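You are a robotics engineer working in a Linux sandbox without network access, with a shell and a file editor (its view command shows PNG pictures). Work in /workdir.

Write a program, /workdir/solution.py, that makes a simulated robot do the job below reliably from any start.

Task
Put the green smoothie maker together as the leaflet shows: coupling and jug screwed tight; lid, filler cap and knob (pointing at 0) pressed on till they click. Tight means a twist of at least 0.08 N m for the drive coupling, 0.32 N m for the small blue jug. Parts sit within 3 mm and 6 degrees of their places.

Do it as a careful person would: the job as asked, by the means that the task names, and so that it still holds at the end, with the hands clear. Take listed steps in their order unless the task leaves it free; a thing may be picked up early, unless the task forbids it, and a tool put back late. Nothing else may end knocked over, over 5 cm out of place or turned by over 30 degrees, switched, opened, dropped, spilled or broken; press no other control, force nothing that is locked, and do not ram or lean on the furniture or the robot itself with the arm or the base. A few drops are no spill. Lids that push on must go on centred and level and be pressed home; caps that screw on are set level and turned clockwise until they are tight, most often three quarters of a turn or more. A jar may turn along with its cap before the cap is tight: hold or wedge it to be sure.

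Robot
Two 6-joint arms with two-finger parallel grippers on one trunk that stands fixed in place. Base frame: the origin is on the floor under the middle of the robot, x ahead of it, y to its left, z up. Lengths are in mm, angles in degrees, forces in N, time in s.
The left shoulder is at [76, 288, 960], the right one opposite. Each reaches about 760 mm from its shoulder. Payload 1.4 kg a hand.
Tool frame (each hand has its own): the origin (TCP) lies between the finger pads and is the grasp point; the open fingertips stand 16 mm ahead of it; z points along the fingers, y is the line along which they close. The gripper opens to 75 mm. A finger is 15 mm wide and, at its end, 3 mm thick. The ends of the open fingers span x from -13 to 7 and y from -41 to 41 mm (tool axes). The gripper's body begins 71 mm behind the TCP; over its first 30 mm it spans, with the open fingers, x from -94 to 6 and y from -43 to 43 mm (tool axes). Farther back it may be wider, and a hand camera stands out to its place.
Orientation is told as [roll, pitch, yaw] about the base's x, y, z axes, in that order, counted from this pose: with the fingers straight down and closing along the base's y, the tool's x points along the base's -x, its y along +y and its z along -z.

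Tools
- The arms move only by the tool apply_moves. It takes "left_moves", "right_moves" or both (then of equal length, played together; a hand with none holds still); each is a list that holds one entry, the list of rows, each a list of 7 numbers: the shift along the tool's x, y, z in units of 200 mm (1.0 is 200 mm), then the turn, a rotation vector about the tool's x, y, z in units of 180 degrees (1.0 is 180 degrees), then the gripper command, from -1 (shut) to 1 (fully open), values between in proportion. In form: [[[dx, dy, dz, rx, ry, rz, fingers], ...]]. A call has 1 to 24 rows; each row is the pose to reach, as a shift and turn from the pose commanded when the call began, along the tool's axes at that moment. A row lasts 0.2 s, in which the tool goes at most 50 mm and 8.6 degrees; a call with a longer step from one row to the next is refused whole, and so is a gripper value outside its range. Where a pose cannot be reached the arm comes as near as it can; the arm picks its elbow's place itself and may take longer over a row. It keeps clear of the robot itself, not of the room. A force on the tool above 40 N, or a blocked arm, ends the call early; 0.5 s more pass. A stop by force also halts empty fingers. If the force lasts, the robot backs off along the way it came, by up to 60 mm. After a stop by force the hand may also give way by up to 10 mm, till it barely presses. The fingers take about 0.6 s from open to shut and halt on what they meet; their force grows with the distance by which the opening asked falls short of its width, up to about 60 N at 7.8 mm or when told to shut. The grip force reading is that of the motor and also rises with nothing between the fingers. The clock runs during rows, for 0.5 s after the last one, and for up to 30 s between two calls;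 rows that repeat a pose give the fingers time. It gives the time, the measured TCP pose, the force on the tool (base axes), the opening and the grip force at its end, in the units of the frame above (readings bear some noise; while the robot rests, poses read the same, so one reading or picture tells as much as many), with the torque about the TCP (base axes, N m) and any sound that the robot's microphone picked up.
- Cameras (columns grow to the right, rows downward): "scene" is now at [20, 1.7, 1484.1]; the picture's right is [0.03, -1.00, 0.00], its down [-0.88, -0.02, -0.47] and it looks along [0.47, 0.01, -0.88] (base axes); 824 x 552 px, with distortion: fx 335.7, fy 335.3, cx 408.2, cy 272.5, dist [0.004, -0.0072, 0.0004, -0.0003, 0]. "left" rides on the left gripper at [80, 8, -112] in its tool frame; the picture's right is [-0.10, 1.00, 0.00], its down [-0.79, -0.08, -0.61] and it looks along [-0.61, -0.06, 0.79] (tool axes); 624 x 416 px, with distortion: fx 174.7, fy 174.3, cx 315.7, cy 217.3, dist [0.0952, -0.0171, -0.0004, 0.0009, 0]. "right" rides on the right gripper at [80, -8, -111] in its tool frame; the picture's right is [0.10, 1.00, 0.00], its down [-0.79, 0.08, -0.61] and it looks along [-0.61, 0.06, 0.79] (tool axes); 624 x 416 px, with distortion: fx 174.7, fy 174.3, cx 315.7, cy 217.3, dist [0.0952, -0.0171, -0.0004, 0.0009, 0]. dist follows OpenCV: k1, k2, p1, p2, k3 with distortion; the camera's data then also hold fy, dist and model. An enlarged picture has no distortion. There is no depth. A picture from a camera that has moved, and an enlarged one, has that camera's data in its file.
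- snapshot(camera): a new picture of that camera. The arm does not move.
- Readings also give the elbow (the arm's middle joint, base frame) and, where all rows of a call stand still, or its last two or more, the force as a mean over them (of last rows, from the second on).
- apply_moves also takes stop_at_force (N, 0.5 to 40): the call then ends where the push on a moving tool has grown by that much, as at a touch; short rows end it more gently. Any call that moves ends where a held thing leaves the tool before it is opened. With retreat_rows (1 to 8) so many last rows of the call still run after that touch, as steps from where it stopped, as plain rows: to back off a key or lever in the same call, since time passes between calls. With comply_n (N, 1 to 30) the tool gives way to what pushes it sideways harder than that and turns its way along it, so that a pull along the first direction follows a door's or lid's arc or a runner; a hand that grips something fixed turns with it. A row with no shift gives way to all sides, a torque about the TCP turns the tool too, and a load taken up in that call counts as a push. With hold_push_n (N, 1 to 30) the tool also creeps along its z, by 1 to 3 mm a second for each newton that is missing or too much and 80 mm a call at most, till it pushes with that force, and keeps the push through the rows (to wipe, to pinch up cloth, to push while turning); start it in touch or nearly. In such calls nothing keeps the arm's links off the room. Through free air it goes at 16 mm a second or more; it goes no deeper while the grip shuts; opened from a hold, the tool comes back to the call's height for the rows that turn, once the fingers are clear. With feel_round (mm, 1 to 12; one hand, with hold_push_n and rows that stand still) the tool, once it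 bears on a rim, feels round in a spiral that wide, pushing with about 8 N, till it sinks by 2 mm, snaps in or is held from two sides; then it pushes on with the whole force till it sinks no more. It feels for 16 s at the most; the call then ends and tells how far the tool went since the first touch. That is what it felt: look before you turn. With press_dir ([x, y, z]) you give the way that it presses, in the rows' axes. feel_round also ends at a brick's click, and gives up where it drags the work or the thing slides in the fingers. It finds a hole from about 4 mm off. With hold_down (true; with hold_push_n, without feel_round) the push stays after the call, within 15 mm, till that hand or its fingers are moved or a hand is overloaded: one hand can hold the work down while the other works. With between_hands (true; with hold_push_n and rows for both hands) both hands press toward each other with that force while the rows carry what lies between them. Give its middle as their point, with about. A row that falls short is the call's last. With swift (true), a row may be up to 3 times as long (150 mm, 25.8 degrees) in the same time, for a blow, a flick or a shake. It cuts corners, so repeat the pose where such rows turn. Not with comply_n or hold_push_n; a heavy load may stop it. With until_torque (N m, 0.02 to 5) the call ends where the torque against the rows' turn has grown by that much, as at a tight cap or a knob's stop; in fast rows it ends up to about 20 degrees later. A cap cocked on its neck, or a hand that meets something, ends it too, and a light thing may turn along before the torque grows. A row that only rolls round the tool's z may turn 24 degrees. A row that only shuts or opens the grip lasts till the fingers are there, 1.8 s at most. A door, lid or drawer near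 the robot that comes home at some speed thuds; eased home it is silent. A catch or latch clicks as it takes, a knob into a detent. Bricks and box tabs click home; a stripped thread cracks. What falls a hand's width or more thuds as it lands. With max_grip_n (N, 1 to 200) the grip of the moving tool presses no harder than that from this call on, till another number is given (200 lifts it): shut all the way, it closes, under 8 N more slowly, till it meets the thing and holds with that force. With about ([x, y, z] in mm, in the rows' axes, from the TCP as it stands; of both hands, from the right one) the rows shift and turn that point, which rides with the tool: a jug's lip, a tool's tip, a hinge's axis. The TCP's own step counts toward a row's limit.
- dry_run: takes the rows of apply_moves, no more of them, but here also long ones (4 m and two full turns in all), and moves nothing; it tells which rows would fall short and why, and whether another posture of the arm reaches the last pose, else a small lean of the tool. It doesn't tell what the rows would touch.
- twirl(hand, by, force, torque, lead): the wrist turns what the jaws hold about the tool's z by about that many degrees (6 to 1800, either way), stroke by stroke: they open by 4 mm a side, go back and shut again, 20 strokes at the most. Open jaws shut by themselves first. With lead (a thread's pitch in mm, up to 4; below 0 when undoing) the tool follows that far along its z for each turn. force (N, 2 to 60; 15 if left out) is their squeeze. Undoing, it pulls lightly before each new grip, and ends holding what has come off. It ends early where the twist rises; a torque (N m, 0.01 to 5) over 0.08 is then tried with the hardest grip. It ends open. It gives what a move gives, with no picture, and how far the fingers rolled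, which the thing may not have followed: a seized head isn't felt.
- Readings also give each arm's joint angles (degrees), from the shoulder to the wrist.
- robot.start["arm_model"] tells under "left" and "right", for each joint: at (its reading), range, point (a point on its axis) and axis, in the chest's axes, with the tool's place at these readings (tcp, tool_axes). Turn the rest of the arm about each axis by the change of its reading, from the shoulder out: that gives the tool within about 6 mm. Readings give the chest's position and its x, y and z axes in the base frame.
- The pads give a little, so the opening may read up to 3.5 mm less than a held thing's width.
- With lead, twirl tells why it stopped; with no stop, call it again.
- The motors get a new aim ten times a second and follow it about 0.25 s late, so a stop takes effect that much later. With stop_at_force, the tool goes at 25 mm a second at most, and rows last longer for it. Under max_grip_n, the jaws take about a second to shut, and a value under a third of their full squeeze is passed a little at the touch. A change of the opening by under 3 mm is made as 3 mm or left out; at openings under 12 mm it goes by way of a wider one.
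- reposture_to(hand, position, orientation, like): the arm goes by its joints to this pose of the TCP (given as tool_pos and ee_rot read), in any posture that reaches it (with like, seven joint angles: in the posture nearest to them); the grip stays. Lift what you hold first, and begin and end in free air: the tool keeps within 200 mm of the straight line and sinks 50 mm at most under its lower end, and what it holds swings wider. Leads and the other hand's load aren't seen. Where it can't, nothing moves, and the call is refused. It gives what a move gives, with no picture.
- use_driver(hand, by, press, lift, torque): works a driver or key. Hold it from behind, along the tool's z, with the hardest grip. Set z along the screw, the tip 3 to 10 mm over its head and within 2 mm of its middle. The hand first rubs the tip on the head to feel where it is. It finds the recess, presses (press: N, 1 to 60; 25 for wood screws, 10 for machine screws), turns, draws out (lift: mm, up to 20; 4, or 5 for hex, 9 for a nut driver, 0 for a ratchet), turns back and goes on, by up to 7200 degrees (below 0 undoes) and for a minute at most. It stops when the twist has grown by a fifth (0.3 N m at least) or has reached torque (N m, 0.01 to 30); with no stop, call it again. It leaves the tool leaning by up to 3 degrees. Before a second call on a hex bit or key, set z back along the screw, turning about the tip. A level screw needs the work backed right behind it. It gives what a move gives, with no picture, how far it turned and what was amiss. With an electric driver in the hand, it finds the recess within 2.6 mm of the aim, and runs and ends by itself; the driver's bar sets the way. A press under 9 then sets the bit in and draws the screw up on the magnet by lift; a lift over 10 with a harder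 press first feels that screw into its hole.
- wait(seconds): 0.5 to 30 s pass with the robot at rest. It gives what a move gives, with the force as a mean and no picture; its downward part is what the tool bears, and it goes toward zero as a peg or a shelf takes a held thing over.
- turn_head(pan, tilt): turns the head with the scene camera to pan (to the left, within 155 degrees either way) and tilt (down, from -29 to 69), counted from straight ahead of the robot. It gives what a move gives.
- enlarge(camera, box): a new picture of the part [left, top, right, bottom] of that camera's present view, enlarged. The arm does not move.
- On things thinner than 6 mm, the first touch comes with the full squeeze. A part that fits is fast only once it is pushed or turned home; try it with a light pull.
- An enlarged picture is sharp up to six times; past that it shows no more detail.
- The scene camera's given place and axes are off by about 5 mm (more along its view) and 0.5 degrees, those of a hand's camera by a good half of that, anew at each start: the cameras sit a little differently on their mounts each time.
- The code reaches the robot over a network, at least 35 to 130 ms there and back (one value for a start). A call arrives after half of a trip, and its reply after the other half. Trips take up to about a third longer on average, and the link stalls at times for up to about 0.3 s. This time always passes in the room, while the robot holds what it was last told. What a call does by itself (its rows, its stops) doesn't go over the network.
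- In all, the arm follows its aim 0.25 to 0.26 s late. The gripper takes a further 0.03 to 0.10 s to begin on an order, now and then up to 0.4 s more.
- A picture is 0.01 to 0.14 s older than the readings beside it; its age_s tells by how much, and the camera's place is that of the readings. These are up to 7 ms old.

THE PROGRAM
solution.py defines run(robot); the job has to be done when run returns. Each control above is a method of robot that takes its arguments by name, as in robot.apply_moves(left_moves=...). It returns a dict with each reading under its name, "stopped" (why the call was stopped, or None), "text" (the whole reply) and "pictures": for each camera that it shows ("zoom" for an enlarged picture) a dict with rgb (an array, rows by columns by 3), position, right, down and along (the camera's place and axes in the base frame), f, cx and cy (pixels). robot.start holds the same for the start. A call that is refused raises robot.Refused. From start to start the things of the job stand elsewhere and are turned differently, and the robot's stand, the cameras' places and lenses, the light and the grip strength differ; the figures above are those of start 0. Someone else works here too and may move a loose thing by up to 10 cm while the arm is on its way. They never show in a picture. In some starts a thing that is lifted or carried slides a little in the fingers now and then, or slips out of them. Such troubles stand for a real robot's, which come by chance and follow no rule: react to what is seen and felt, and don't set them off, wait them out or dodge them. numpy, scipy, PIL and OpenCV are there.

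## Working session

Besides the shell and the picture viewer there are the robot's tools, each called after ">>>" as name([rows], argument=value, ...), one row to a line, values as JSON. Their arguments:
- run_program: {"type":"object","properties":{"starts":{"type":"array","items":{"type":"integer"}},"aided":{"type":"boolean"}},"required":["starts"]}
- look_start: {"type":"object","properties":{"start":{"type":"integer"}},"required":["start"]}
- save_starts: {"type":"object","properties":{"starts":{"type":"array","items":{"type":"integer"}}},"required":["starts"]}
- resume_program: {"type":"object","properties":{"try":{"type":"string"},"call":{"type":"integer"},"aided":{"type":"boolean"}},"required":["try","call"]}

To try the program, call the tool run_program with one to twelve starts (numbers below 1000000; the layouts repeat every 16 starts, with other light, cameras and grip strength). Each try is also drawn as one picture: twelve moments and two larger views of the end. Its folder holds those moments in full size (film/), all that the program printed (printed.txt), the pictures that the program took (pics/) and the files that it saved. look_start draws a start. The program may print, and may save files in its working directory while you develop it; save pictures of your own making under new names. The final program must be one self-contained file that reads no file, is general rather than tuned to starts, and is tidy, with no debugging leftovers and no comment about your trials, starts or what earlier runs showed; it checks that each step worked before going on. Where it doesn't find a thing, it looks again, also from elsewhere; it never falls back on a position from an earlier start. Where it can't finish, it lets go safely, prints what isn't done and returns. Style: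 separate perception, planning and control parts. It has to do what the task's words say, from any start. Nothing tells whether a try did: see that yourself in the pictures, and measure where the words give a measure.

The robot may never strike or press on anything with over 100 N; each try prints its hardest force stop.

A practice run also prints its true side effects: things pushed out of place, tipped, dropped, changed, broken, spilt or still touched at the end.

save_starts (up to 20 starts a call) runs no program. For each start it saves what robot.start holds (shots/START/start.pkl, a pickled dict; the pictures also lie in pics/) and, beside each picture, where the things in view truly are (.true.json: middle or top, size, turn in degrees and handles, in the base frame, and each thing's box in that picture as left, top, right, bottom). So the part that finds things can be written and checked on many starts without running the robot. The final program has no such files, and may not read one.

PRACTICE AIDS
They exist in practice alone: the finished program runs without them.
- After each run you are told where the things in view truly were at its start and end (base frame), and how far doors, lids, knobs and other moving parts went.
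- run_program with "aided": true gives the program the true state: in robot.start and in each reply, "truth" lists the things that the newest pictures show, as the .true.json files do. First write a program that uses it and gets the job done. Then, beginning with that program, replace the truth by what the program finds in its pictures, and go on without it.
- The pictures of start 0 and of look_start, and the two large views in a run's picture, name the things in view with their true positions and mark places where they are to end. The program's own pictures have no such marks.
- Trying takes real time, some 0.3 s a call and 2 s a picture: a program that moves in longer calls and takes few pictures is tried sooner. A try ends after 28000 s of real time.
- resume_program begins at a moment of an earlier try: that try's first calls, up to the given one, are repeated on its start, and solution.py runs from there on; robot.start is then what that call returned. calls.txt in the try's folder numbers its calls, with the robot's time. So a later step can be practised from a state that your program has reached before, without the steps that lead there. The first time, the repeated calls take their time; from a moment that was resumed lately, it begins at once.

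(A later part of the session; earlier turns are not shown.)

View /workdir/runs/061_start301/film.png

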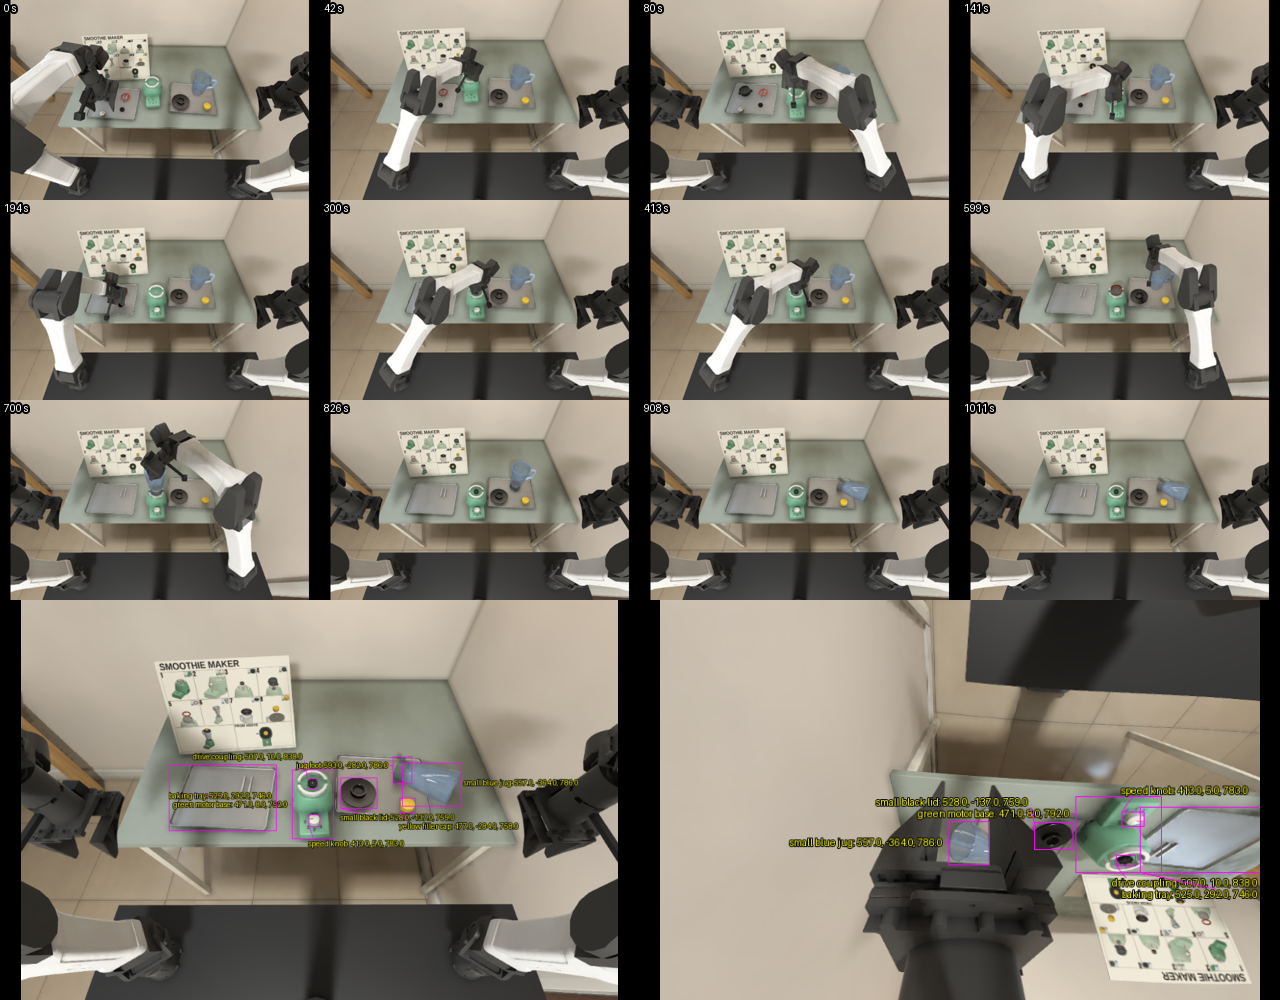

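```bash
cd /workdir && cat src/i_hand.py
```

```text
# =============================================================================
# Control: what a hand does with the things
# =============================================================================

# A thread is near its end where it resists with the first torque (N m), and at its stop where it resists with the second.
# Both lie well above what is asked, as the joints' friction is in them.
THREADS = {"coupling": (0.22, 0.36), "jug": (0.45, 0.8)}


class Hand:
    """Takes, carries, sets in, turns and presses parts with one arm, checking by its camera."""

    VANTAGES = ((0, 35, 70, 95), (0, 15, 120, 110), (40, 30, 40, 75), (-40, 30, 40, 75), (0, 55, 0, 80))
    LOOKOUTS = ((285, 190, 935, -10), (360, 340, 960, 5), (420, 90, 1000, 10), (520, 300, 980, 25))

    def __init__(self, robot, name, scene):
        self.arm, self.scene = Arm(robot, name), scene
        self.planner = Planner(self.arm.calibration)
        self.mount_known = self.calibrated = False
        self.part = self.home = self.grip = self.grasp = None

    @property
    def part_pose(self):
        return self.arm.pose @ self.scene.held[self.part]

    @property
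    def spheres(self):
        spheres = hand_spheres(max(self.arm.opening, self.arm.width), self.arm.side)
        return np.vstack([spheres, part_spheres(self.part, self.scene.held[self.part])]) if self.part else spheres

    def travel(self, pose):
        self.arm.move(*self.planner.route(self.arm.pose, pose, self.spheres, self.scene.around()), pose)

    def park(self):
        pose = Pose([230, 430 * self.arm.side, 1000], tool_axes(0, 0))
        if self.arm.pose.gap(pose)[0] > 30:
            self.travel(pose)

    # ---- looking ----

    def inspect(self, name, *spheres, **options):
        return self.scene.inspect(self.arm, name, *spheres, **options)

    def locate(self, name, **options):
        """Finds a thing anew; the coupling on its shaft is found by the collar round it."""
        if name != "coupling" or name not in self.scene.mounted:
            return self.inspect(name, **options)
        self.inspect(*COLLAR, **options)
        return self.scene.things[name]

    def calibrate(self, vantages=VANTAGES):
        """Looks at the fingers and, from several sides, at the base to learn where the hand truly is."""
        calibration = self.arm.calibration
        calibration.add_landmark(self.scene.things["base"])
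        self.arm.opening, hits, misses = 75, 0, 0
        for vantage in vantages:
            pose = self.planner.vantage(self.scene.things["base"] @ (COLLAR_TOP * UP), *vantage, self.scene.around())
            if pose is None:
                continue
            self.travel(pose)
            if not self.mount_known:
                self.mount_known = calibration.fit_mount(self.arm.look(self.arm.pose.p, 48), self.arm.width)
            rough = len(calibration.sightings) < 2
            view, fit = self.scene.sight(self.arm, "base", reach=40 if rough else 16 if hits else 25, tilt=5 if rough else 3)
            if fit.quality > 0.75:
                calibration.note(view, fit)
                self.scene.update("base", calibration.landmark())
            hits, misses = hits + (fit.quality > 0.75), misses + (fit.quality <= 0.75)
            if misses > 1:
                break
        self.calibrated = len(calibration.sightings) > 2
        if misses > 1 or not (hits and self.calibrated):
            raise Trouble("the base is not where it was")

    def search(self, name):
        """Looks for a thing on the worktop from several places; tells whether it was found."""
        known = {other: pose for other, pose in self.scene.around(name).items() if other in SHAPES}
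        self.arm.opening = 75
        for x, y, z, lean in self.LOOKOUTS:
            lookout = Pose([x, y * self.arm.side, z], tool_axes(0, lean))
            if self.planner.margin(lookout) > 3 and room(self.spheres, [lookout], self.scene.around())[0] > 20:
                self.travel(lookout)
                pose = find(self.arm, self.arm.glance(), name, self.scene.shape(name, whole=True), known)
                if pose:
                    self.scene.discover(name, pose, lanes(self.arm, name, pose))
                    return True
        return False

    def examine(self, name, where_it_is):
        """Looks at a part on its seat, first from where the hand is if so asked, then from two sides.

        For each look it gives whether the host was seen and the part's pose as seen from the seat, or None.
        """
        shape, watch = SHAPES[name], SEATS[name].watch
        for swing in (None, 0, 35)[not where_it_is:]:
            if swing is not None:
                pose = self.planner.vantage(self.scene.seat(name) @ (shape.height * UP), swing, 25, 30 + 1.5 * shape.radius,
                                            45 + 0.1 * shape.height, self.scene.around())
                if pose is None:
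                    continue
                self.arm.opening = 75
                self.travel(pose)
            _, host = self.scene.sight(self.arm, *watch, reach=10 if swing is None else 22)
            if host.quality >= 0.7:
                self.scene.update(watch[0], host.pose)
            _, fit = self.scene.sight(self.arm, name, reach=6 if swing is None else 10, tilt=4)
            found = self.scene.seat(name).inv @ fit.pose if fit.sure else None
            log('examine', name, fp(found), self.arm.robot.tinfo(name), self.arm.robot.tinfo('base'))  # dev
            yield host.quality >= 0.7, found

    # ---- taking and letting go ----

    def approach(self, grip, grasp):
        """Brings the open hand over a thing and looks; tells whether it lies as it was thought to."""
        name, expected = grip.name, self.scene.things[grip.name]
        self.arm.opening = grip.opening
        pose = grip.pose(expected, *grasp).shifted(grip.way_off(expected, 14))
        self.travel(pose if name in self.scene.mounted and name != "base" else pose @ Pose((0, 0, -18)))
        try:
            found = self.locate(name, reach=25, tilt=4.0 if expected.toppled else max(2.0, expected.tilt))
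        except Trouble:
            self.scene.lose(name)
            raise
        return expected.gap(found)[0] < 12 and (name not in MARKED or abs(wrap(expected.yaw - found.yaw)) < 6)

    def seize(self, grip, plan):
        """Grips a thing. plan gives a grasp and an aim, or None; the aim is handed on, or None if there was no plan."""
        for tries_left in (2, 1, 0):
            choice = plan()
            if choice is None:
                return None
            with self.planner.trial(grip, self.scene.things[grip.name], choice[0]):
                if self.approach(grip, choice[0]) or not tries_left:
                    self.close_on(grip, choice[0])
                    return choice[1]

    def close_on(self, grip, grasp):
        """Lowers the open fingers round a thing that they are over and shuts them."""
        name, part = grip.name, self.scene.things[grip.name]
        hover, tilt = grip.pose(part, *grasp).shifted(grip.way_off(part, 6)), 4.0 if part.tilt > 3 else 1.5
        if hover.gap(self.arm.pose)[0] > 10:
            self.arm.move(hover)
            with suppress(Trouble):
                self.locate(name, tilt=tilt)
        pose = grip.pose(self.scene.things[name], *grasp)
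        if self.planner.margin(pose) < -1:
            raise Trouble(f"the {name} is out of reach")
        for _ in range(2):
            self.arm.move(pose.raised(3), step=7)
            self.arm.settle(pose.p)
            if self.arm.pose.gap(pose)[0] < 4.5:
                break
        high = self.arm.pose.p[2] - pose.p[2]
        if name == "ring" and high > 2:
            # The inner finger stands on one of the rails that the ring lies on.
            log('rail', self.arm.pose.p - pose.p)  # dev
            pose = pose.shifted(3.5 * grasp[2] * heading(grasp[0] + 90))
            self.arm.settle(pose.raised(high + 0.5).p)
            self.arm.settle(pose.p)
        log('reach', name, self.arm.pose.p - pose.p)  # dev
        if self.arm.pose.gap(pose)[0] > 6:
            raise Trouble(f"the fingers do not get down to the {name}")
        self.arm.set_opening(0, max_grip_n=grip.force)
        if self.arm.width < 20 and not grip.wall:
            self.scene.lose(name)
            raise Trouble(f"the fingers have missed the {name}")
        self.home = self.locate(name, tilt=2 * tilt)
        self.part, self.grip, self.grasp = name, grip, grasp
        self.scene.held[name] = self.arm.pose.inv @ self.home

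    def take(self, grip, plan):
        """Lifts a loose part as planned, see seize."""
        aim = self.seize(grip, plan)
        if aim is not None:
            gripped = self.scene.held[self.part]
            self.arm.bear_weight(gripped @ (top_of(self.part) / 2 * UP), grip.weight)
            self.arm.move(self.arm.pose.raised(25), step=10)
            self.check_hold()
            if self.scene.held[self.part].gap(gripped)[0] > 9:
                raise Trouble(f"the {self.part} has slid in the fingers")
        return aim

    def relocate(self, grip, plan):
        """Takes a loose part and sets it down elsewhere on the worktop, as planned."""
        place = self.take(grip, plan)
        if place is None:
            raise Trouble(f"the {grip.name} and its seat are not both within reach")
        self.put_down(place)

    def check_hold(self):
        """Finds where the part sits in the fingers; it may have slid in them or out of them."""
        for reach, tilt in ((8, 3), (16, 10)):
            _, fit = self.scene.sight(self.arm, self.part, reach=reach, tilt=tilt)
            if fit.sure:
                self.scene.held[self.part] = self.arm.pose.inv @ fit.pose
                return
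        raise Trouble(f"the {self.part} has slipped")

    def lower(self):
        """Lets the held part down until it rests."""
        self.arm.dip(self.part_pose.p, 18)
        self.arm.bear_weight()

    def put_down(self, place):
        pose = place @ self.scene.held[self.part].inv
        self.travel(pose.raised(20))
        self.arm.move(pose.raised(3), step=6)
        self.lower()
        self.scene.things[self.part] = place
        if place is not self.home:
            self.scene.lanes[self.part] = []
        self.let_go()

    def let_go(self, sweep=None):
        """Opens the fingers and draws them up off the part, after sweeping over it by that way if one is given."""
        name, part = self.part, self.part_pose
        self.scene.things[name] = part if part.toppled else upright(self.scene.things[name].p, part.yaw)
        self.forget_part()
        self.arm.relax()
        self.arm.set_opening(self.grip.opening)
        if sweep is not None:
            self.arm.move(self.arm.pose.shifted(sweep), step=3)
        clear = self.arm.pose.shifted(self.grip.way_off(part, 12))
        for _ in range(3):
            self.arm.move(clear, step=10)
            if self.arm.pose.p[2] > clear.p[2] - 8:
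                break

    def forget_part(self):
        del self.scene.held[self.part]
        self.part = None
        self.arm.bear_weight()

    def put_back(self):
        """Sets a loose part down where it came from; one that has caught on its seat stays there."""
        if self.part is None or self.part in self.scene.mounted:
            return
        if self.arm.emptied:
            self.scene.dropped(self.part, self.part_pose)
            return self.forget_part()
        start = self.arm.pose
        self.arm.move(start.raised(16), step=5)
        if self.arm.pose.p[2] - start.p[2] < 7 and self.planner.margin(start.raised(16)) > 0:
            self.arm.move(start, step=5)
            self.scene.things[self.part] = self.part_pose
            self.scene.mounted.append(self.part)
        else:
            self.put_down(self.home)

    def release(self):
        """Opens the hand, whatever state it is in, and lifts it clear."""
        if self.part:
            return self.let_go()
        if self.arm.opening == 0:
            self.arm.set_opening(max(24, self.arm.width + 14))
        if room(self.spheres, [self.arm.pose], self.scene.around())[0] < 3:
            self.arm.move(self.arm.pose.raised(25), step=10)

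    def pull(self, place):
        """Slides the base over the table to that pose by its collar, or by the foot that stands in the collar."""
        name = "foot" if "foot" in self.scene.mounted else "base"
        change = place @ self.scene.things["base"].inv
        if self.seize(GRIPS[name], lambda: self.planner.drag(name, self.scene, change)) is not None:
            base = self.scene.things["base"]
            self.arm.move(change @ self.arm.pose, load=[*9 * unit(place.p - base.p), 0, 0, 0], step=10, turn=3)
            self.scene.update("base", upright(base.p + (self.part_pose.p - self.home.p) * [1, 1, 0],
                                              base.yaw + wrap(self.part_pose.yaw - self.home.yaw)))
            self.let_go()

    # ---- setting in ----

    def gauge(self, seat, keyed=False):
        """How far the held part is from its seat (x, y, z, yaw), by a picture of the host."""
        spec = SEATS[self.part]
        self.inspect(*spec.watch, reach=6)
        seat, part = self.scene.things[spec.host] @ seat, self.part_pose
        report(self, seat, 'gauge')  # dev
        return np.append(part.p - seat.p, wrap(part.yaw - seat.yaw) * keyed)

    def set_in(self, turn):
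        """Carries the held part over its seat and steers it in."""
        name, spec = self.part, SEATS[self.part]
        seat = spec.pose @ upright((0, 0, 0), turn)
        far = unit(self.scene.held[name].inv.p * [-1, -1, 0])
        if spec.tip:
            seat = seat @ Pose().turned(spec.tip * np.cross(UP, far), SHAPES[name].radius * far).shifted(-1.5 * far)

        def over(rise):
            return (self.scene.things[spec.host] @ seat).raised(spec.entry + rise) @ self.scene.held[name].inv

        clear = max(22.0, TABLE + COLLAR_TOP + 16 - self.scene.seat(name).p[2] - spec.entry)
        for rise in (clear, 22, 22):
            self.travel(over(rise))
            self.inspect(*spec.watch, reach=20)
            self.check_hold()
            if self.planner.margin(over(8)) < -1:
                self.planner.spare += 3
                raise Trouble(f"the seat of the {name} is out of reach")
            if self.arm.pose.gap(over(22))[0] < 12:
                break
        self.arm.move(over(8), step=8)
        self.steer(seat)
        if spec.tip:
            inward = self.part_pose.R @ far * [1, 1, 0]
            self.arm.nudge(self.arm.change_for(self.part_pose.p, 3 * inward), 2)
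            self.arm.dip(self.part_pose.p, self.gauge(seat)[2] - 4.5)
        else:
            self.lower()
        self.scene.mount(name, turn)
        self.grasp = (bearing(self.arm.pose.R[:, 1]) - 90, *self.grasp[1:])
        if spec.tip:
            self.let_go(sweep=10 * inward)

    def steer(self, seat):
        """Lines the part up over its seat and lowers it until it has entered, aiming a little differently after each miss."""
        spec = SEATS[self.part]
        for count in range(14):
            if self.gauge(seat)[2] < spec.entry - spec.depth:
                return
            aside = 0.55 * spec.play * np.sqrt(count) * heading(180 + 137.5 * count) * [1.3, 0.8, 0]
            aside = rot_z(bearing(self.arm.pose.R[:, 1]) - 90) @ aside
            mouth = (self.scene.things[spec.host] @ seat @ upright((0, 0, 0), 1.2 * np.sin(2 * count))).shifted(spec.entry * UP + aside)
            self.line_up(mouth, spec)
            self.arm.dip(self.part_pose.p, self.part_pose.p[2] - mouth.p[2] + spec.depth + 2)
            self.check_hold()
        raise Trouble(f"the {self.part} does not go in")

    def line_up(self, mouth, spec):
        """Hovers with the held part and sets the wrist so that the shoulder alone will take it to the mouth of its seat."""
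        for _ in range(12):
            part = self.part_pose
            askew = wrap(mouth.yaw - part.yaw)
            step = [*(mouth.p - part.p), askew][:3 + (abs(askew) > spec.swivel)]
            change, rates = self.arm.change_for(part.p, step), self.arm.rates(part.p)
            high = -change[SHOULDER] * rates[2, SHOULDER]
            wrong = np.linalg.norm(change * rates[:2], axis=0) > spec.play / 2
            wrong[ROLL], wrong[SHOULDER] = len(step) > 3, high > 7
            log('line', np.round(change * np.linalg.norm(rates[:2], axis=0), 2)[3:], 'high %.1f' % high, wrong[1:] * 1)  # dev
            if not wrong.any() or step[2] > spec.depth:
                break
            wrong[SHOULDER] |= high < 1.5
            change[SHOULDER] = (3.5 - high) / rates[2, SHOULDER]
            self.arm.nudge(0.8 * change * wrong)

    def tuck_in(self, name):
        """Pushes a ring that hangs on the rim of its seat against the other side, from within, so that it drops in."""
        low = unit(self.scene.things[name].R[:, 2] * [1, 1, 0])
        offset = (self.scene.things[name].p - self.scene.seat(name).p) * [1, 1, 0]
        grasp, fingers = self.planner.tuck(name, self.scene, bearing(low)), Grip(name, 0, 0)
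        self.arm.opening = GRIPS[name].opening
        self.travel(fingers.pose(self.scene.seat(name), *grasp).raised(40))
        self.inspect(*SEATS[name].watch, reach=20)
        self.arm.set_opening(0, max_grip_n=GRIPS[name].force)
        middle = fingers.pose(self.scene.seat(name), *grasp)
        within = middle.shifted(offset + 6 * low).raised(5)
        self.arm.move(within, step=8)
        self.arm.settle(within.p)
        self.arm.dip(self.arm.pose.p, 12)
        floor = middle.raised(self.arm.pose.p[2] - middle.p[2])
        log('tuck', grasp, low, offset, self.arm.pose.p - middle.p, self.arm.robot.tinfo(name))  # dev
        self.arm.move(floor.shifted(23 * low), step=3, load=[*(2 * low - 1.5 * UP), 0, 0, 0])
        log('tuck end', self.arm.pose.p - middle.p, self.arm.robot.tinfo(name))  # dev
        self.arm.move(floor.shifted(10 * low).raised(3), floor.raised(35), step=7)

    # ---- fastening ----

    def take_hold(self, name, angle):
        """Grips a part on its seat, unless it is in the hand, so that it can be turned toward that angle."""
        if self.part is None:
            self.seize(GRIPS[name], lambda: (self.planner.stroke(name, self.scene, angle), angle))

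    def leaning(self, pose, force):
        """The load that leans on the held part, through its axis as far as the grip allows."""
        axis = (pose @ self.scene.held[self.part]).p
        return pushing(pose, axis + (pose.p - axis) * (0.5 if self.grip.wall else 0.0), force)

    def press(self):
        """Presses the held part harder and harder until it clicks, then eases off without pulling it up."""
        self.arm.heard, rest = set(), self.arm.pose
        with suppress(Blocked):
            for force in range(8, 50, 4):
                self.arm.move(self.arm.pose.raised(-1), load=self.leaning(self.arm.pose, force))
                log('press', force, fp(self.part_pose), self.arm.robot.tinfo(self.part), self.arm.robot.tinfo('base'))  # dev
                if "catch" in self.arm.heard or self.arm.force[2] > 34:
                    break
        if "catch" in self.arm.heard:
            self.scene.fastened.add(self.part)
        self.arm.move(rest.raised(-4))
        self.arm.relax()

    def twist(self, angle):
        """Turns the held part on its seat as far toward that angle as the arm can; tells how far that is."""
        free = abs(self.planner.free_way(self.part, self.scene, self.grasp, angle)) + 3
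        angle = np.clip(angle, -free, free)
        self.turn_about(self.arm.pose, self.part_pose.p, 0, angle, 1.0)
        self.grasp = (self.grasp[0] + angle, *self.grasp[1:])
        return angle

    def turn_about(self, start, axis, begin, end, push):
        poses = [start.turned(a * UP, axis) for a in np.linspace(begin, end, int(abs(end - begin) / 3) + 2)[1:]]
        self.arm.move(*poses, load=self.leaning(poses[-1], push))

    def resistance(self, axis):
        """The torque (N m) against a clockwise turn about an upright axis."""
        return self.arm.torque[2] + np.cross(self.arm.pose.p - axis, self.arm.force)[2] / 1000

    def screw(self):
        """Turns the held part clockwise for one stroke; gives the angle at which it stopped, or infinity if it ran free.

        Where the fingers or the base give way first, a firm resistance over four steps counts as a stop too.
        """
        start, axis, (firm, hard) = self.arm.pose, self.part_pose.p, THREADS[self.part]
        stroke = -self.planner.free_way(self.part, self.scene, self.grasp, -120)
        turned, torque, resisted = 0.0, firm, 0
        while turned < stroke:
            step = min(stroke - turned, 3.0 if torque > 0.7 * firm else 8.0)
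            self.turn_about(start, axis, -turned, -turned - step, 2.0)
            turned, torque = turned + step, self.resistance(axis)
            if torque > hard:
                self.arm.rest()
                torque = self.resistance(axis)
            resisted = resisted + 1 if torque > firm else max(0, resisted - 1)
            log('turn %.0f' % turned, 'hand %.1f' % rot_vector(self.arm.pose.R @ start.R.T)[2], 'T %.2f' % torque, resisted, self.part_pose.p - axis, self.arm.robot.tinfo(self.part)[-30:], 'base %.0f' % self.arm.robot.true('base').yaw if self.arm.robot.true('base') else '')  # dev
            if torque > hard or resisted == 4:
                return turned
        return np.inf
```

```bash
cd /workdir && cat src/j_job.py src/b_parts.py
```

```text
# =============================================================================
# The job
# =============================================================================


class Job:
    """The leaflet's steps in their order; each is checked, and tried again after a fresh look if it fails."""

    ATTEMPTS = 8

    def __init__(self, robot):
        self.scene, self.head = Scene(), Head(robot)
        self.hands = [Hand(robot, name, self.scene) for name in ("left", "right")]
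        self.mishaps = (Trouble, robot.Refused)
        self.up_to_date = False
        self.threaded = set()

    def run(self):
        steps = {"knob": self.fit_knob, "coupling": self.screw_on, "foot": self.set_in, "ring": self.fit_ring,
                 "jug": self.screw_on, "lid": self.press_on, "cap": self.press_on}
        to_do = list(steps)
        for name, step in steps.items():
            if self.attempt(step, name):
                to_do.remove(name)
                log('DONE', name)  # dev
            elif name not in self.scene.fastened:
                break
        self.free_hands()
        print("Not done: " + ", ".join(to_do) if to_do else "The smoothie maker is put together.")

    def attempt(self, step, name):
        """Carries out a step, clearing up and looking round after each mishap; tells whether it worked."""
        for count in range(1, self.ATTEMPTS + 1):
            try:
                if not self.up_to_date:
                    self.look_round()
                if name not in self.scene.things or count % 3 == 0 and self.scene.on_worktop(name):
                    self.search(name)
                step(name)
                return True
            except self.mishaps as trouble:
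                print(f"{name}: {trouble}")
                log('TROUBLE', name, trouble)  # dev
                self.free_hands()
                self.up_to_date = False
        return False

    def free_hands(self):
        for hand in self.hands:
            for action in (hand.put_back, hand.put_back, hand.release, hand.release, hand.park, hand.park, hand.arm.anchor):
                try:
                    action()
                except self.mishaps as trouble:
                    print(f"{hand.arm.name} hand: {trouble}")
                    log('TROUBLE free', trouble)  # dev

    def use(self, hand):
        """Makes a hand the one at work and parks the other."""
        self.hands.sort(key=lambda other: other is not hand)
        self.hands[1].park()
        return hand

    def hand_for(self, name):
        """The hand at work, unless the other one is clearly nearer to a thing."""
        distances = [np.linalg.norm(hand.arm.linkage.root - self.scene.things[name].p) for hand in self.hands]
        return self.use(self.hands[int(distances[1] < distances[0] - 50 and self.hands[0].part is None)])

    def look_round(self):
        """Finds the things, brings the base within easy reach and has both hands learn where they truly are."""
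        for hand in self.hands:
            hand.park()
        seen = survey(self.head, self.scene)
        if "base" not in self.scene.things:
            self.search("base")
        place = handier_place(self.scene) if "base" in seen and "jug" not in self.scene.mounted else None
        if place:
            hand = self.hand_for("base")
            if not hand.calibrated:
                hand.calibrate()
            hand.pull(place)
            hand.calibrate(Hand.VANTAGES[2:4])
        for hand in self.hands[::-1]:
            if not hand.calibrated:
                self.use(hand).calibrate()
        self.up_to_date = True

    def search(self, name):
        """Looks for a thing with the hands' cameras: on the side where it was last, on the other, and on its seat."""
        last = self.scene.stands.get(name)
        hands = sorted(self.hands, key=lambda hand: -hand.arm.side * (1 if last is None else last[1]))
        if any(self.use(hand).search(name) for hand in hands) or name in self.scene.things:
            return
        if last is None:
            raise Trouble(f"the {name} can't be found")
        self.scene.mount(name)
        self.check(self.hand_for(name), name, highest=8)

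    # ---- the steps ----

    def bring(self, name):
        """Takes a part to its seat, unless it is there already, and gives the hand that is to go on with it.

        A part that can't go straight there is first set down on the way.
        """
        for _ in range(3):
            if name == "jug":
                self.stand_up(name)
            hand = self.hand_for(name)
            if name in self.scene.mounted:
                return hand
            turn = hand.take(GRIPS[name], partial(hand.planner.transfer, name, self.scene))
            if turn is not None:
                hand.set_in(turn)
                return hand
            self.look_round()
            hand = self.hand_for(name)
            hand.relocate(GRIPS[name], partial(hand.planner.stopover, name, self.scene))
        raise Trouble(f"the {name} can't be brought to its seat")

    def stand_up(self, name):
        """If the jug has toppled, stands it up by its rim; where no hand can get at that, it is first turned by its neck."""
        for _ in range(4):
            if not self.scene.things[name].toppled:
                return
            ways = [(hand, GRIPS[name], partial(hand.planner.stopover, name, self.scene)) for hand in self.hands]
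            ways += [(hand, NECK, partial(hand.planner.turnabout, name, self.scene)) for hand in self.hands]
            hand, grip, plan = next((way for way in ways if way[2]()), ways[0])
            self.use(hand).relocate(grip, plan)
            self.look_round()
        raise Trouble(f"the {name} can't be stood up")

    def check(self, hand, name, highest=2.5):
        """Lets go of a part and makes sure that it is on its seat; if it is not, it counts as loose again."""
        was_held, host_seen, last = hand.part is not None, False, None
        if was_held:
            hand.let_go()
        if "release" in hand.arm.heard:
            hand.arm.heard.clear()
            self.scene.fastened.discard(name)
            raise Trouble(f"the {name} has come loose again")
        for seen, found in hand.examine(name, was_held):
            if found and np.linalg.norm(found.p[:2]) < 4 and -4 < found.p[2] < highest and found.tilt < 4:
                self.scene.confirm(name, found)
                return found
            host_seen, last = host_seen or seen, found or last
        if host_seen and name not in self.scene.fastened | self.threaded:
            self.scene.unmount(name, last)
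        raise Trouble(f"the {name} does not sit right")

    def set_in(self, name):
        self.check(self.bring(name), name)

    def fit_ring(self, name):
        ring = self.scene.things[name]
        if name not in self.scene.mounted and ring.gap(self.scene.seat(name))[0] < 25:
            if ring.tilt > 4:
                self.hand_for(name).tuck_in(name)
            self.scene.mount(name)
        self.set_in(name)

    def fit_knob(self, name):
        hand = self.bring(name)
        for _ in range(6):
            fast = name in self.scene.fastened
            if fast or hand.part is None:
                askew = self.check(hand, name, highest=2.5 if fast else 8).yaw
                if fast and abs(askew) < 4.5:
                    return
                hand.take_hold(name, -askew)
            hand.check_hold()
            askew = hand.gauge(SEATS[name].pose, keyed=True)[3]
            if abs(askew) < 1.5 and not fast:
                self.press_home(hand, name)
            elif abs(askew + hand.twist(-askew)) > 1:
                hand.let_go()
        if hand.part is None and name not in self.scene.fastened:
            self.scene.mounted.remove(name)
        raise Trouble("the knob does not point at 0")

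    def press_home(self, hand, name):
        """Presses a part until it clicks; one that three firm presses leave at its full depth has clicked unheard."""
        for _ in range(3):
            hand.take_hold(name, 0)
            hand.press()
            if name in self.scene.fastened:
                return
            height = self.check(hand, name, highest=8).p[2]
        if height > 1.5:
            raise Trouble(f"the {name} does not click")
        self.scene.fastened.add(name)

    def press_on(self, name):
        hand = self.bring(name)
        if name not in self.scene.fastened:
            self.press_home(hand, name)
        self.check(hand, name)

    def screw_on(self, name):
        """Turns a part until it stops. It is tight if it stops again at once in a new grip, since fingers may also jam."""
        hand, stop = self.bring(name), np.inf
        if name not in self.threaded:
            self.check(hand, name, highest=8)
        for _ in range(20):
            if name in self.scene.fastened:
                return self.check(hand, name, highest=4)
            if hand.part:
                hand.let_go()
            hand.take_hold(name, -120)
            self.threaded.add(name)
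            before, stop = stop, hand.screw()
            if np.isfinite(before) and stop < 23:
                self.scene.fastened.add(name)
        raise Trouble(f"the {name} does not get tight")


def run(robot):
    Job(robot).run()


TABLE, TRAY = 740.0, 744.0
PLATE_FRONT, PLATE_TOP = 176.0, 858.0
COLLAR_FLOOR, COLLAR_TOP, COLLAR_IN, COLLAR_OUT, SLOT = 92.75, 104.0, 36.0, 45.0, 7.75
SHAFT = np.array([94.0, 0.0, 34.5])
FOOT_FLOOR = 19.4
DIGITS = (
    [[(0, 5.1), (-1.7, 4.6), (-2.8, 3.3), (-3.35, 1.2), (-3.35, -1.2), (-2.8, -3.3), (-1.7, -4.6), (0, -5.1), (1.7, -4.6),
      (2.8, -3.3), (3.35, -1.2), (3.35, 1.2), (2.8, 3.3), (1.7, 4.6)],
     [(0, 3.6), (-1.1, 3), (-1.5, 1.2), (-1.5, -1.2), (-1.1, -3), (0, -3.6), (1.1, -3), (1.5, -1.2), (1.5, 1.2), (1.1, 3)]],
    [[(1, 5.05), (-0.8, 5.05), (-3.3, 3.4), (-3.3, 1.9), (-0.85, 3.4), (-0.85, -3.55), (-3.35, -3.55), (-3.35, -5.05),
      (3.35, -5.05), (3.35, -3.55), (1, -3.55)]],
    [[(2, 4.7), (0, 5.1), (-2.2, 4.4), (-3.3, 2.4), (-1.5, 2.2), (-0.9, 3.3), (0.3, 3.6), (1.3, 3.1), (1.5, 2), (0.8, 0.8),
      (-2.9, -2.9), (-3.45, -3.8), (-3.45, -5.05), (3.45, -5.05), (3.45, -3.55), (-1.3, -3.55), (2.3, -0.1), (3.2, 1.4), (3.2, 3.2)]],
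    [[(0, 5.05), (-2.3, 4.3), (-3.3, 2.5), (-1.5, 2.3), (-0.6, 3.5), (1, 3.3), (1.4, 1.8), (0.5, 0.9), (-1, 0.8), (-1, -0.7),
      (1.1, -1), (1.7, -2.2), (1, -3.3), (-0.8, -3.3), (-1.7, -2.1), (-3.5, -2.3), (-2.3, -4.4), (0, -5.05), (2.3, -4.5),
      (3.5, -2.9), (3.3, -1.2), (1.6, 0.1), (3, 1.2), (3.3, 3), (2.2, 4.5)]])


def base_shape():
    """The motor base: x points from the collar to the panel, the slots and the "0" lie along y."""
    lines = []
    for end in (-1, 1):
        for side in (-SLOT, SLOT):
            a, b = (np.array([side, end * np.sqrt(r * r - SLOT * SLOT), COLLAR_TOP]) for r in (COLLAR_IN, COLLAR_OUT))
            down = (COLLAR_FLOOR - COLLAR_TOP) * UP
            lines += [(a, b), (a, a + down), (b, b + down)]
    for number, outlines in enumerate(DIGITS):
        middle = SHAFT + [-0.5, -0.25, 0] + 26.2 * heading(45 * number - 90)
        for outline in outlines:
            points = [middle + [-v, u, 0] for u, v in outline]
            lines += zip(points, points[1:] + points[:1])
    rods = [rod for rod in rounded_edges((50, -44.15, 2.8), (135, 44.15, SHAFT[2]), 6.2) if rod[3][0] >= 0]
    rods += [(SHAFT, SHAFT + 7.5 * UP, 3), (COLLAR_FLOOR * UP, (COLLAR_FLOOR + 6.3) * UP, 3)]
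    profile = [(0, 4), (63, 4), (61, 40), (51, COLLAR_FLOOR - 3), (48, COLLAR_FLOOR), (COLLAR_OUT, COLLAR_FLOOR, 1),
               (COLLAR_OUT, COLLAR_TOP, 1), (COLLAR_IN, COLLAR_TOP, 1), (COLLAR_IN, COLLAR_FLOOR, 1), (0, COLLAR_FLOOR)]
    return Shape(profile, boxes=[[(40, -42.5, 4.5), (133.4, 42.5, 33)]], rods=rods, lines=lines, spacing=1.8,
                 cuts=[[(-SLOT, -50, COLLAR_FLOOR), (SLOT, 50, COLLAR_TOP + 2)]], outline=(COLLAR_FLOOR - 0.1, 999))


LUGS = [[(33, -6.5, 0.4), (45.25, 6.5, 10.1)], [(-45.25, -6.5, 0.4), (-33, 6.5, 10.1)]]
HANDLE = [((57, 0, 131.5), (78, 0, 129.7), 7), ((91.2, 0, 118), (87.2, 0, 74), 7), ((78, 0, 64.8), (52, 0, 55.3), 7)]
JUG_WALL = Shape([(26, 0), (30, 0), (30, 10), (42.4, 29.5), (55, 127), (55, 144), (54.9, 146), (40.4, 29.5), (26, 9)],
                 rods=HANDLE, clear=True, spacing=3, outline=(-1, 145))
JUG_BEAD = Shape([(54 + 1.3 * np.cos(a), 148.5 + 1.3 * np.sin(a)) for a in np.radians(range(-165, 180, 30))], spacing=2.5)
SHAPES = {
    "base": base_shape(),
    "knob": Shape([(0, 0.2), (15.95, 0.2), *fillet(15.95, 18, 3.25), (0, 18)], lines=stroke([(3, 0, 18.3), (15, 0, 18.3)], 3),
                  spacing=1.2),
    "coupling": Shape([(3.7, 0.3), (14.67, 0.3), (14.67, 9.3, 1), (3.7, 9.3, 1)], spacing=1.2),
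    "foot": Shape([(0, 0.4), (34.87, 0.4), (34.87, 31.5, 1), (31.9, 31.5), (30.65, 30.2, 1), (30.65, FOOT_FLOOR, 1), (0, FOOT_FLOOR)],
                  boxes=LUGS, lines=[edge for lug in LUGS for edge in box_edges(*lug)]),
    "ring": Shape([(23, 0.55), (29.5, 0.55), (29.5, 3.45, 1), (23, 3.45, 1)], spacing=1.5),
    "jug": Stack([(JUG_WALL, Pose()), (JUG_BEAD, Pose())]),
    "lid": Shape([(0, 0), (49.5, 0), (49.5, 10.5), (58, 10.5), (58, 15, 1), (26, 15), (26, 30, 1), (20, 30, 1), (18, 28),
                  (18, 10), (0, 10)], spacing=2.5),
    "cap": Shape([(0, 0), (16.5, 0), (16.5, 7.5), (22, 7.5), *fillet(22, 28, 4.5), (0, 28)], spacing=1.5),
}
MARKED = ("base", "knob", "foot", "jug")


class Seat:
    """Where a part goes on its host, how far above that it first meets the host, and with how much play it goes in.

    While it goes in, the camera watches a thing, in the spheres (x, y, z, radius) given after its name, best from within
    a sector (bearing from the seat, spread). It has surely entered once it is lower than that by the depth. A part with a
    period has to be within swivel of a turn that is a multiple of it; one with a tip goes in leaning so, far side first.
    """

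    def __init__(self, host, pose, entry, play, watch, sector=(0, 180), depth=1.5, period=0, swivel=180, tip=0):
        self.host, self.pose, self.entry, self.play, self.depth = host, pose, entry, play, depth
        self.watch, self.sector, self.period, self.swivel, self.tip = watch, sector, period, swivel, tip


COLLAR, PANEL = ("base", (0, 0, 100, 52)), ("base", (104, 0, 36, 48))
SEATS = {
    "knob": Seat("base", upright(SHAFT - [0.85, 0.25, 0], -90), 8.3, 0.7, PANEL, (68, 100), depth=3.0, period=360, swivel=0.7),
    "coupling": Seat("base", upright((COLLAR_FLOOR - 0.5) * UP), 7.8, 0.7, COLLAR),
    "foot": Seat("base", upright((COLLAR_FLOOR - 0.5) * UP, 90), 11.75, 0.9, COLLAR, period=180, swivel=0.7),
    "ring": Seat("foot", upright(FOOT_FLOOR * UP), 12.2, 1.1, COLLAR, tip=10),
    # The jug goes in with its handle at the back: three quarters of a turn bring it to the left, as in the leaflet.
    "jug": Seat("foot", upright((FOOT_FLOOR + 3.6) * UP, 90), 8.6, 1.0, COLLAR, period=360, swivel=3),
    "lid": Seat("jug", upright(139.5 * UP), 10.5, 1.6, ("jug",)),
    "cap": Seat("lid", upright(22.5 * UP), 7.5, 1.4, ("lid",)),
}
```

```bash
cd /workdir/runs/061_start301 && ls | head; ls pics | wc -l; awk '{ if ($0 ~ /^ *[0-9]+/) print }' calls.txt | sed -n '640,760p' | cut -c1-200
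```

```text
calls.txt
film
film.png
pics
printed.txt
solution.py
490
640 664.6 s apply_moves
641 665.5 s apply_moves
642 666.2 s apply_moves
643 667.0 s apply_moves
644 667.7 s apply_moves
645 668.5 s apply_moves
646 669.7 s apply_moves
647 670.4 s apply_moves
648 671.2 s apply_moves
649 671.9 s apply_moves
650 672.0 s enlarge
651 672.4 s enlarge
652 673.4 s apply_moves
653 674.1 s apply_moves
654 674.9 s apply_moves
655 675.7 s apply_moves
656 676.5 s apply_moves
657 677.2 s apply_moves
658 678.0 s apply_moves
659 678.7 s apply_moves
660 679.5 s apply_moves
661 680.2 s apply_moves
662 681.0 s apply_moves
663 681.8 s apply_moves
664 682.7 s apply_moves
665 683.5 s apply_moves
666 684.4 s apply_moves
667 685.1 s apply_moves
668 685.2 s enlarge
669 685.7 s enlarge
670 686.7 s apply_moves
671 687.5 s apply_moves
672 688.2 s apply_moves
673 689.0 s apply_moves
674 689.7 s apply_moves
675 690.5 s apply_moves
676 691.3 s apply_moves
677 692.0 s apply_moves
678 692.8 s apply_moves
679 693.5 s apply_moves
680 694.3 s apply_moves
681 695.3 s apply_moves
682 696.4 s apply_moves
683 697.4 s apply_moves
684 698.1 s apply_moves
685 698.2 s enlarge
686 698.6 s enlarge
687 699.7 s apply_moves
688 700.5 s apply_moves
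689 701.3 s apply_moves
690 702.0 s apply_moves
691 702.8 s apply_moves
692 703.6 s apply_moves
693 704.3 s apply_moves
694 705.1 s apply_moves
695 705.9 s apply_moves
696 706.6 s apply_moves
697 707.4 s apply_moves
698 708.1 s apply_moves
699 709.1 s apply_moves
700 709.9 s apply_moves
701 710.6 s apply_moves
702 711.4 s apply_moves
703 711.5 s enlarge
704 711.9 s enlarge
705 713.0 s apply_moves
706 713.7 s apply_moves
707 714.5 s apply_moves
708 715.2 s apply_moves
709 716.0 s apply_moves
710 716.9 s apply_moves
711 717.6 s apply_moves
712 718.6 s apply_moves
713 719.4 s apply_moves
714 720.1 s apply_moves
715 720.9 s apply_moves
716 721.7 s apply_moves
717 722.6 s apply_moves
718 723.4 s apply_moves
719 724.1 s apply_moves
720 724.9 s apply_moves
721 725.0 s enlarge
722 725.5 s enlarge
723 726.5 s apply_moves
724 727.2 s apply_moves
725 728.0 s apply_moves
726 728.7 s apply_moves
727 729.5 s apply_moves
728 730.3 s apply_moves
729 731.0 s apply_moves
730 731.8 s apply_moves
731 732.8 s apply_moves
732 733.6 s apply_moves
733 734.4 s apply_moves
734 735.1 s apply_moves
735 736.3 s apply_moves
736 737.0 s apply_moves
737 737.8 s apply_moves
738 738.6 s apply_moves
739 738.6 s enlarge
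740 739.1 s enlarge
741 740.1 s apply_moves
742 740.9 s apply_moves
743 741.6 s apply_moves
744 742.4 s apply_moves
745 743.2 s apply_moves
746 743.9 s apply_moves
747 744.7 s apply_moves
748 745.5 s apply_moves
749 746.2 s apply_moves
750 747.0 s apply_moves
751 747.8 s apply_moves
752 748.5 s apply_moves
753 749.5 s apply_moves
754 750.3 s apply_moves
755 751.0 s apply_moves
756 751.1 s enlarge
757 751.5 s enlarge
758 752.5 s apply_moves
759 753.3 s apply_moves
760 754.1 s apply_moves
```

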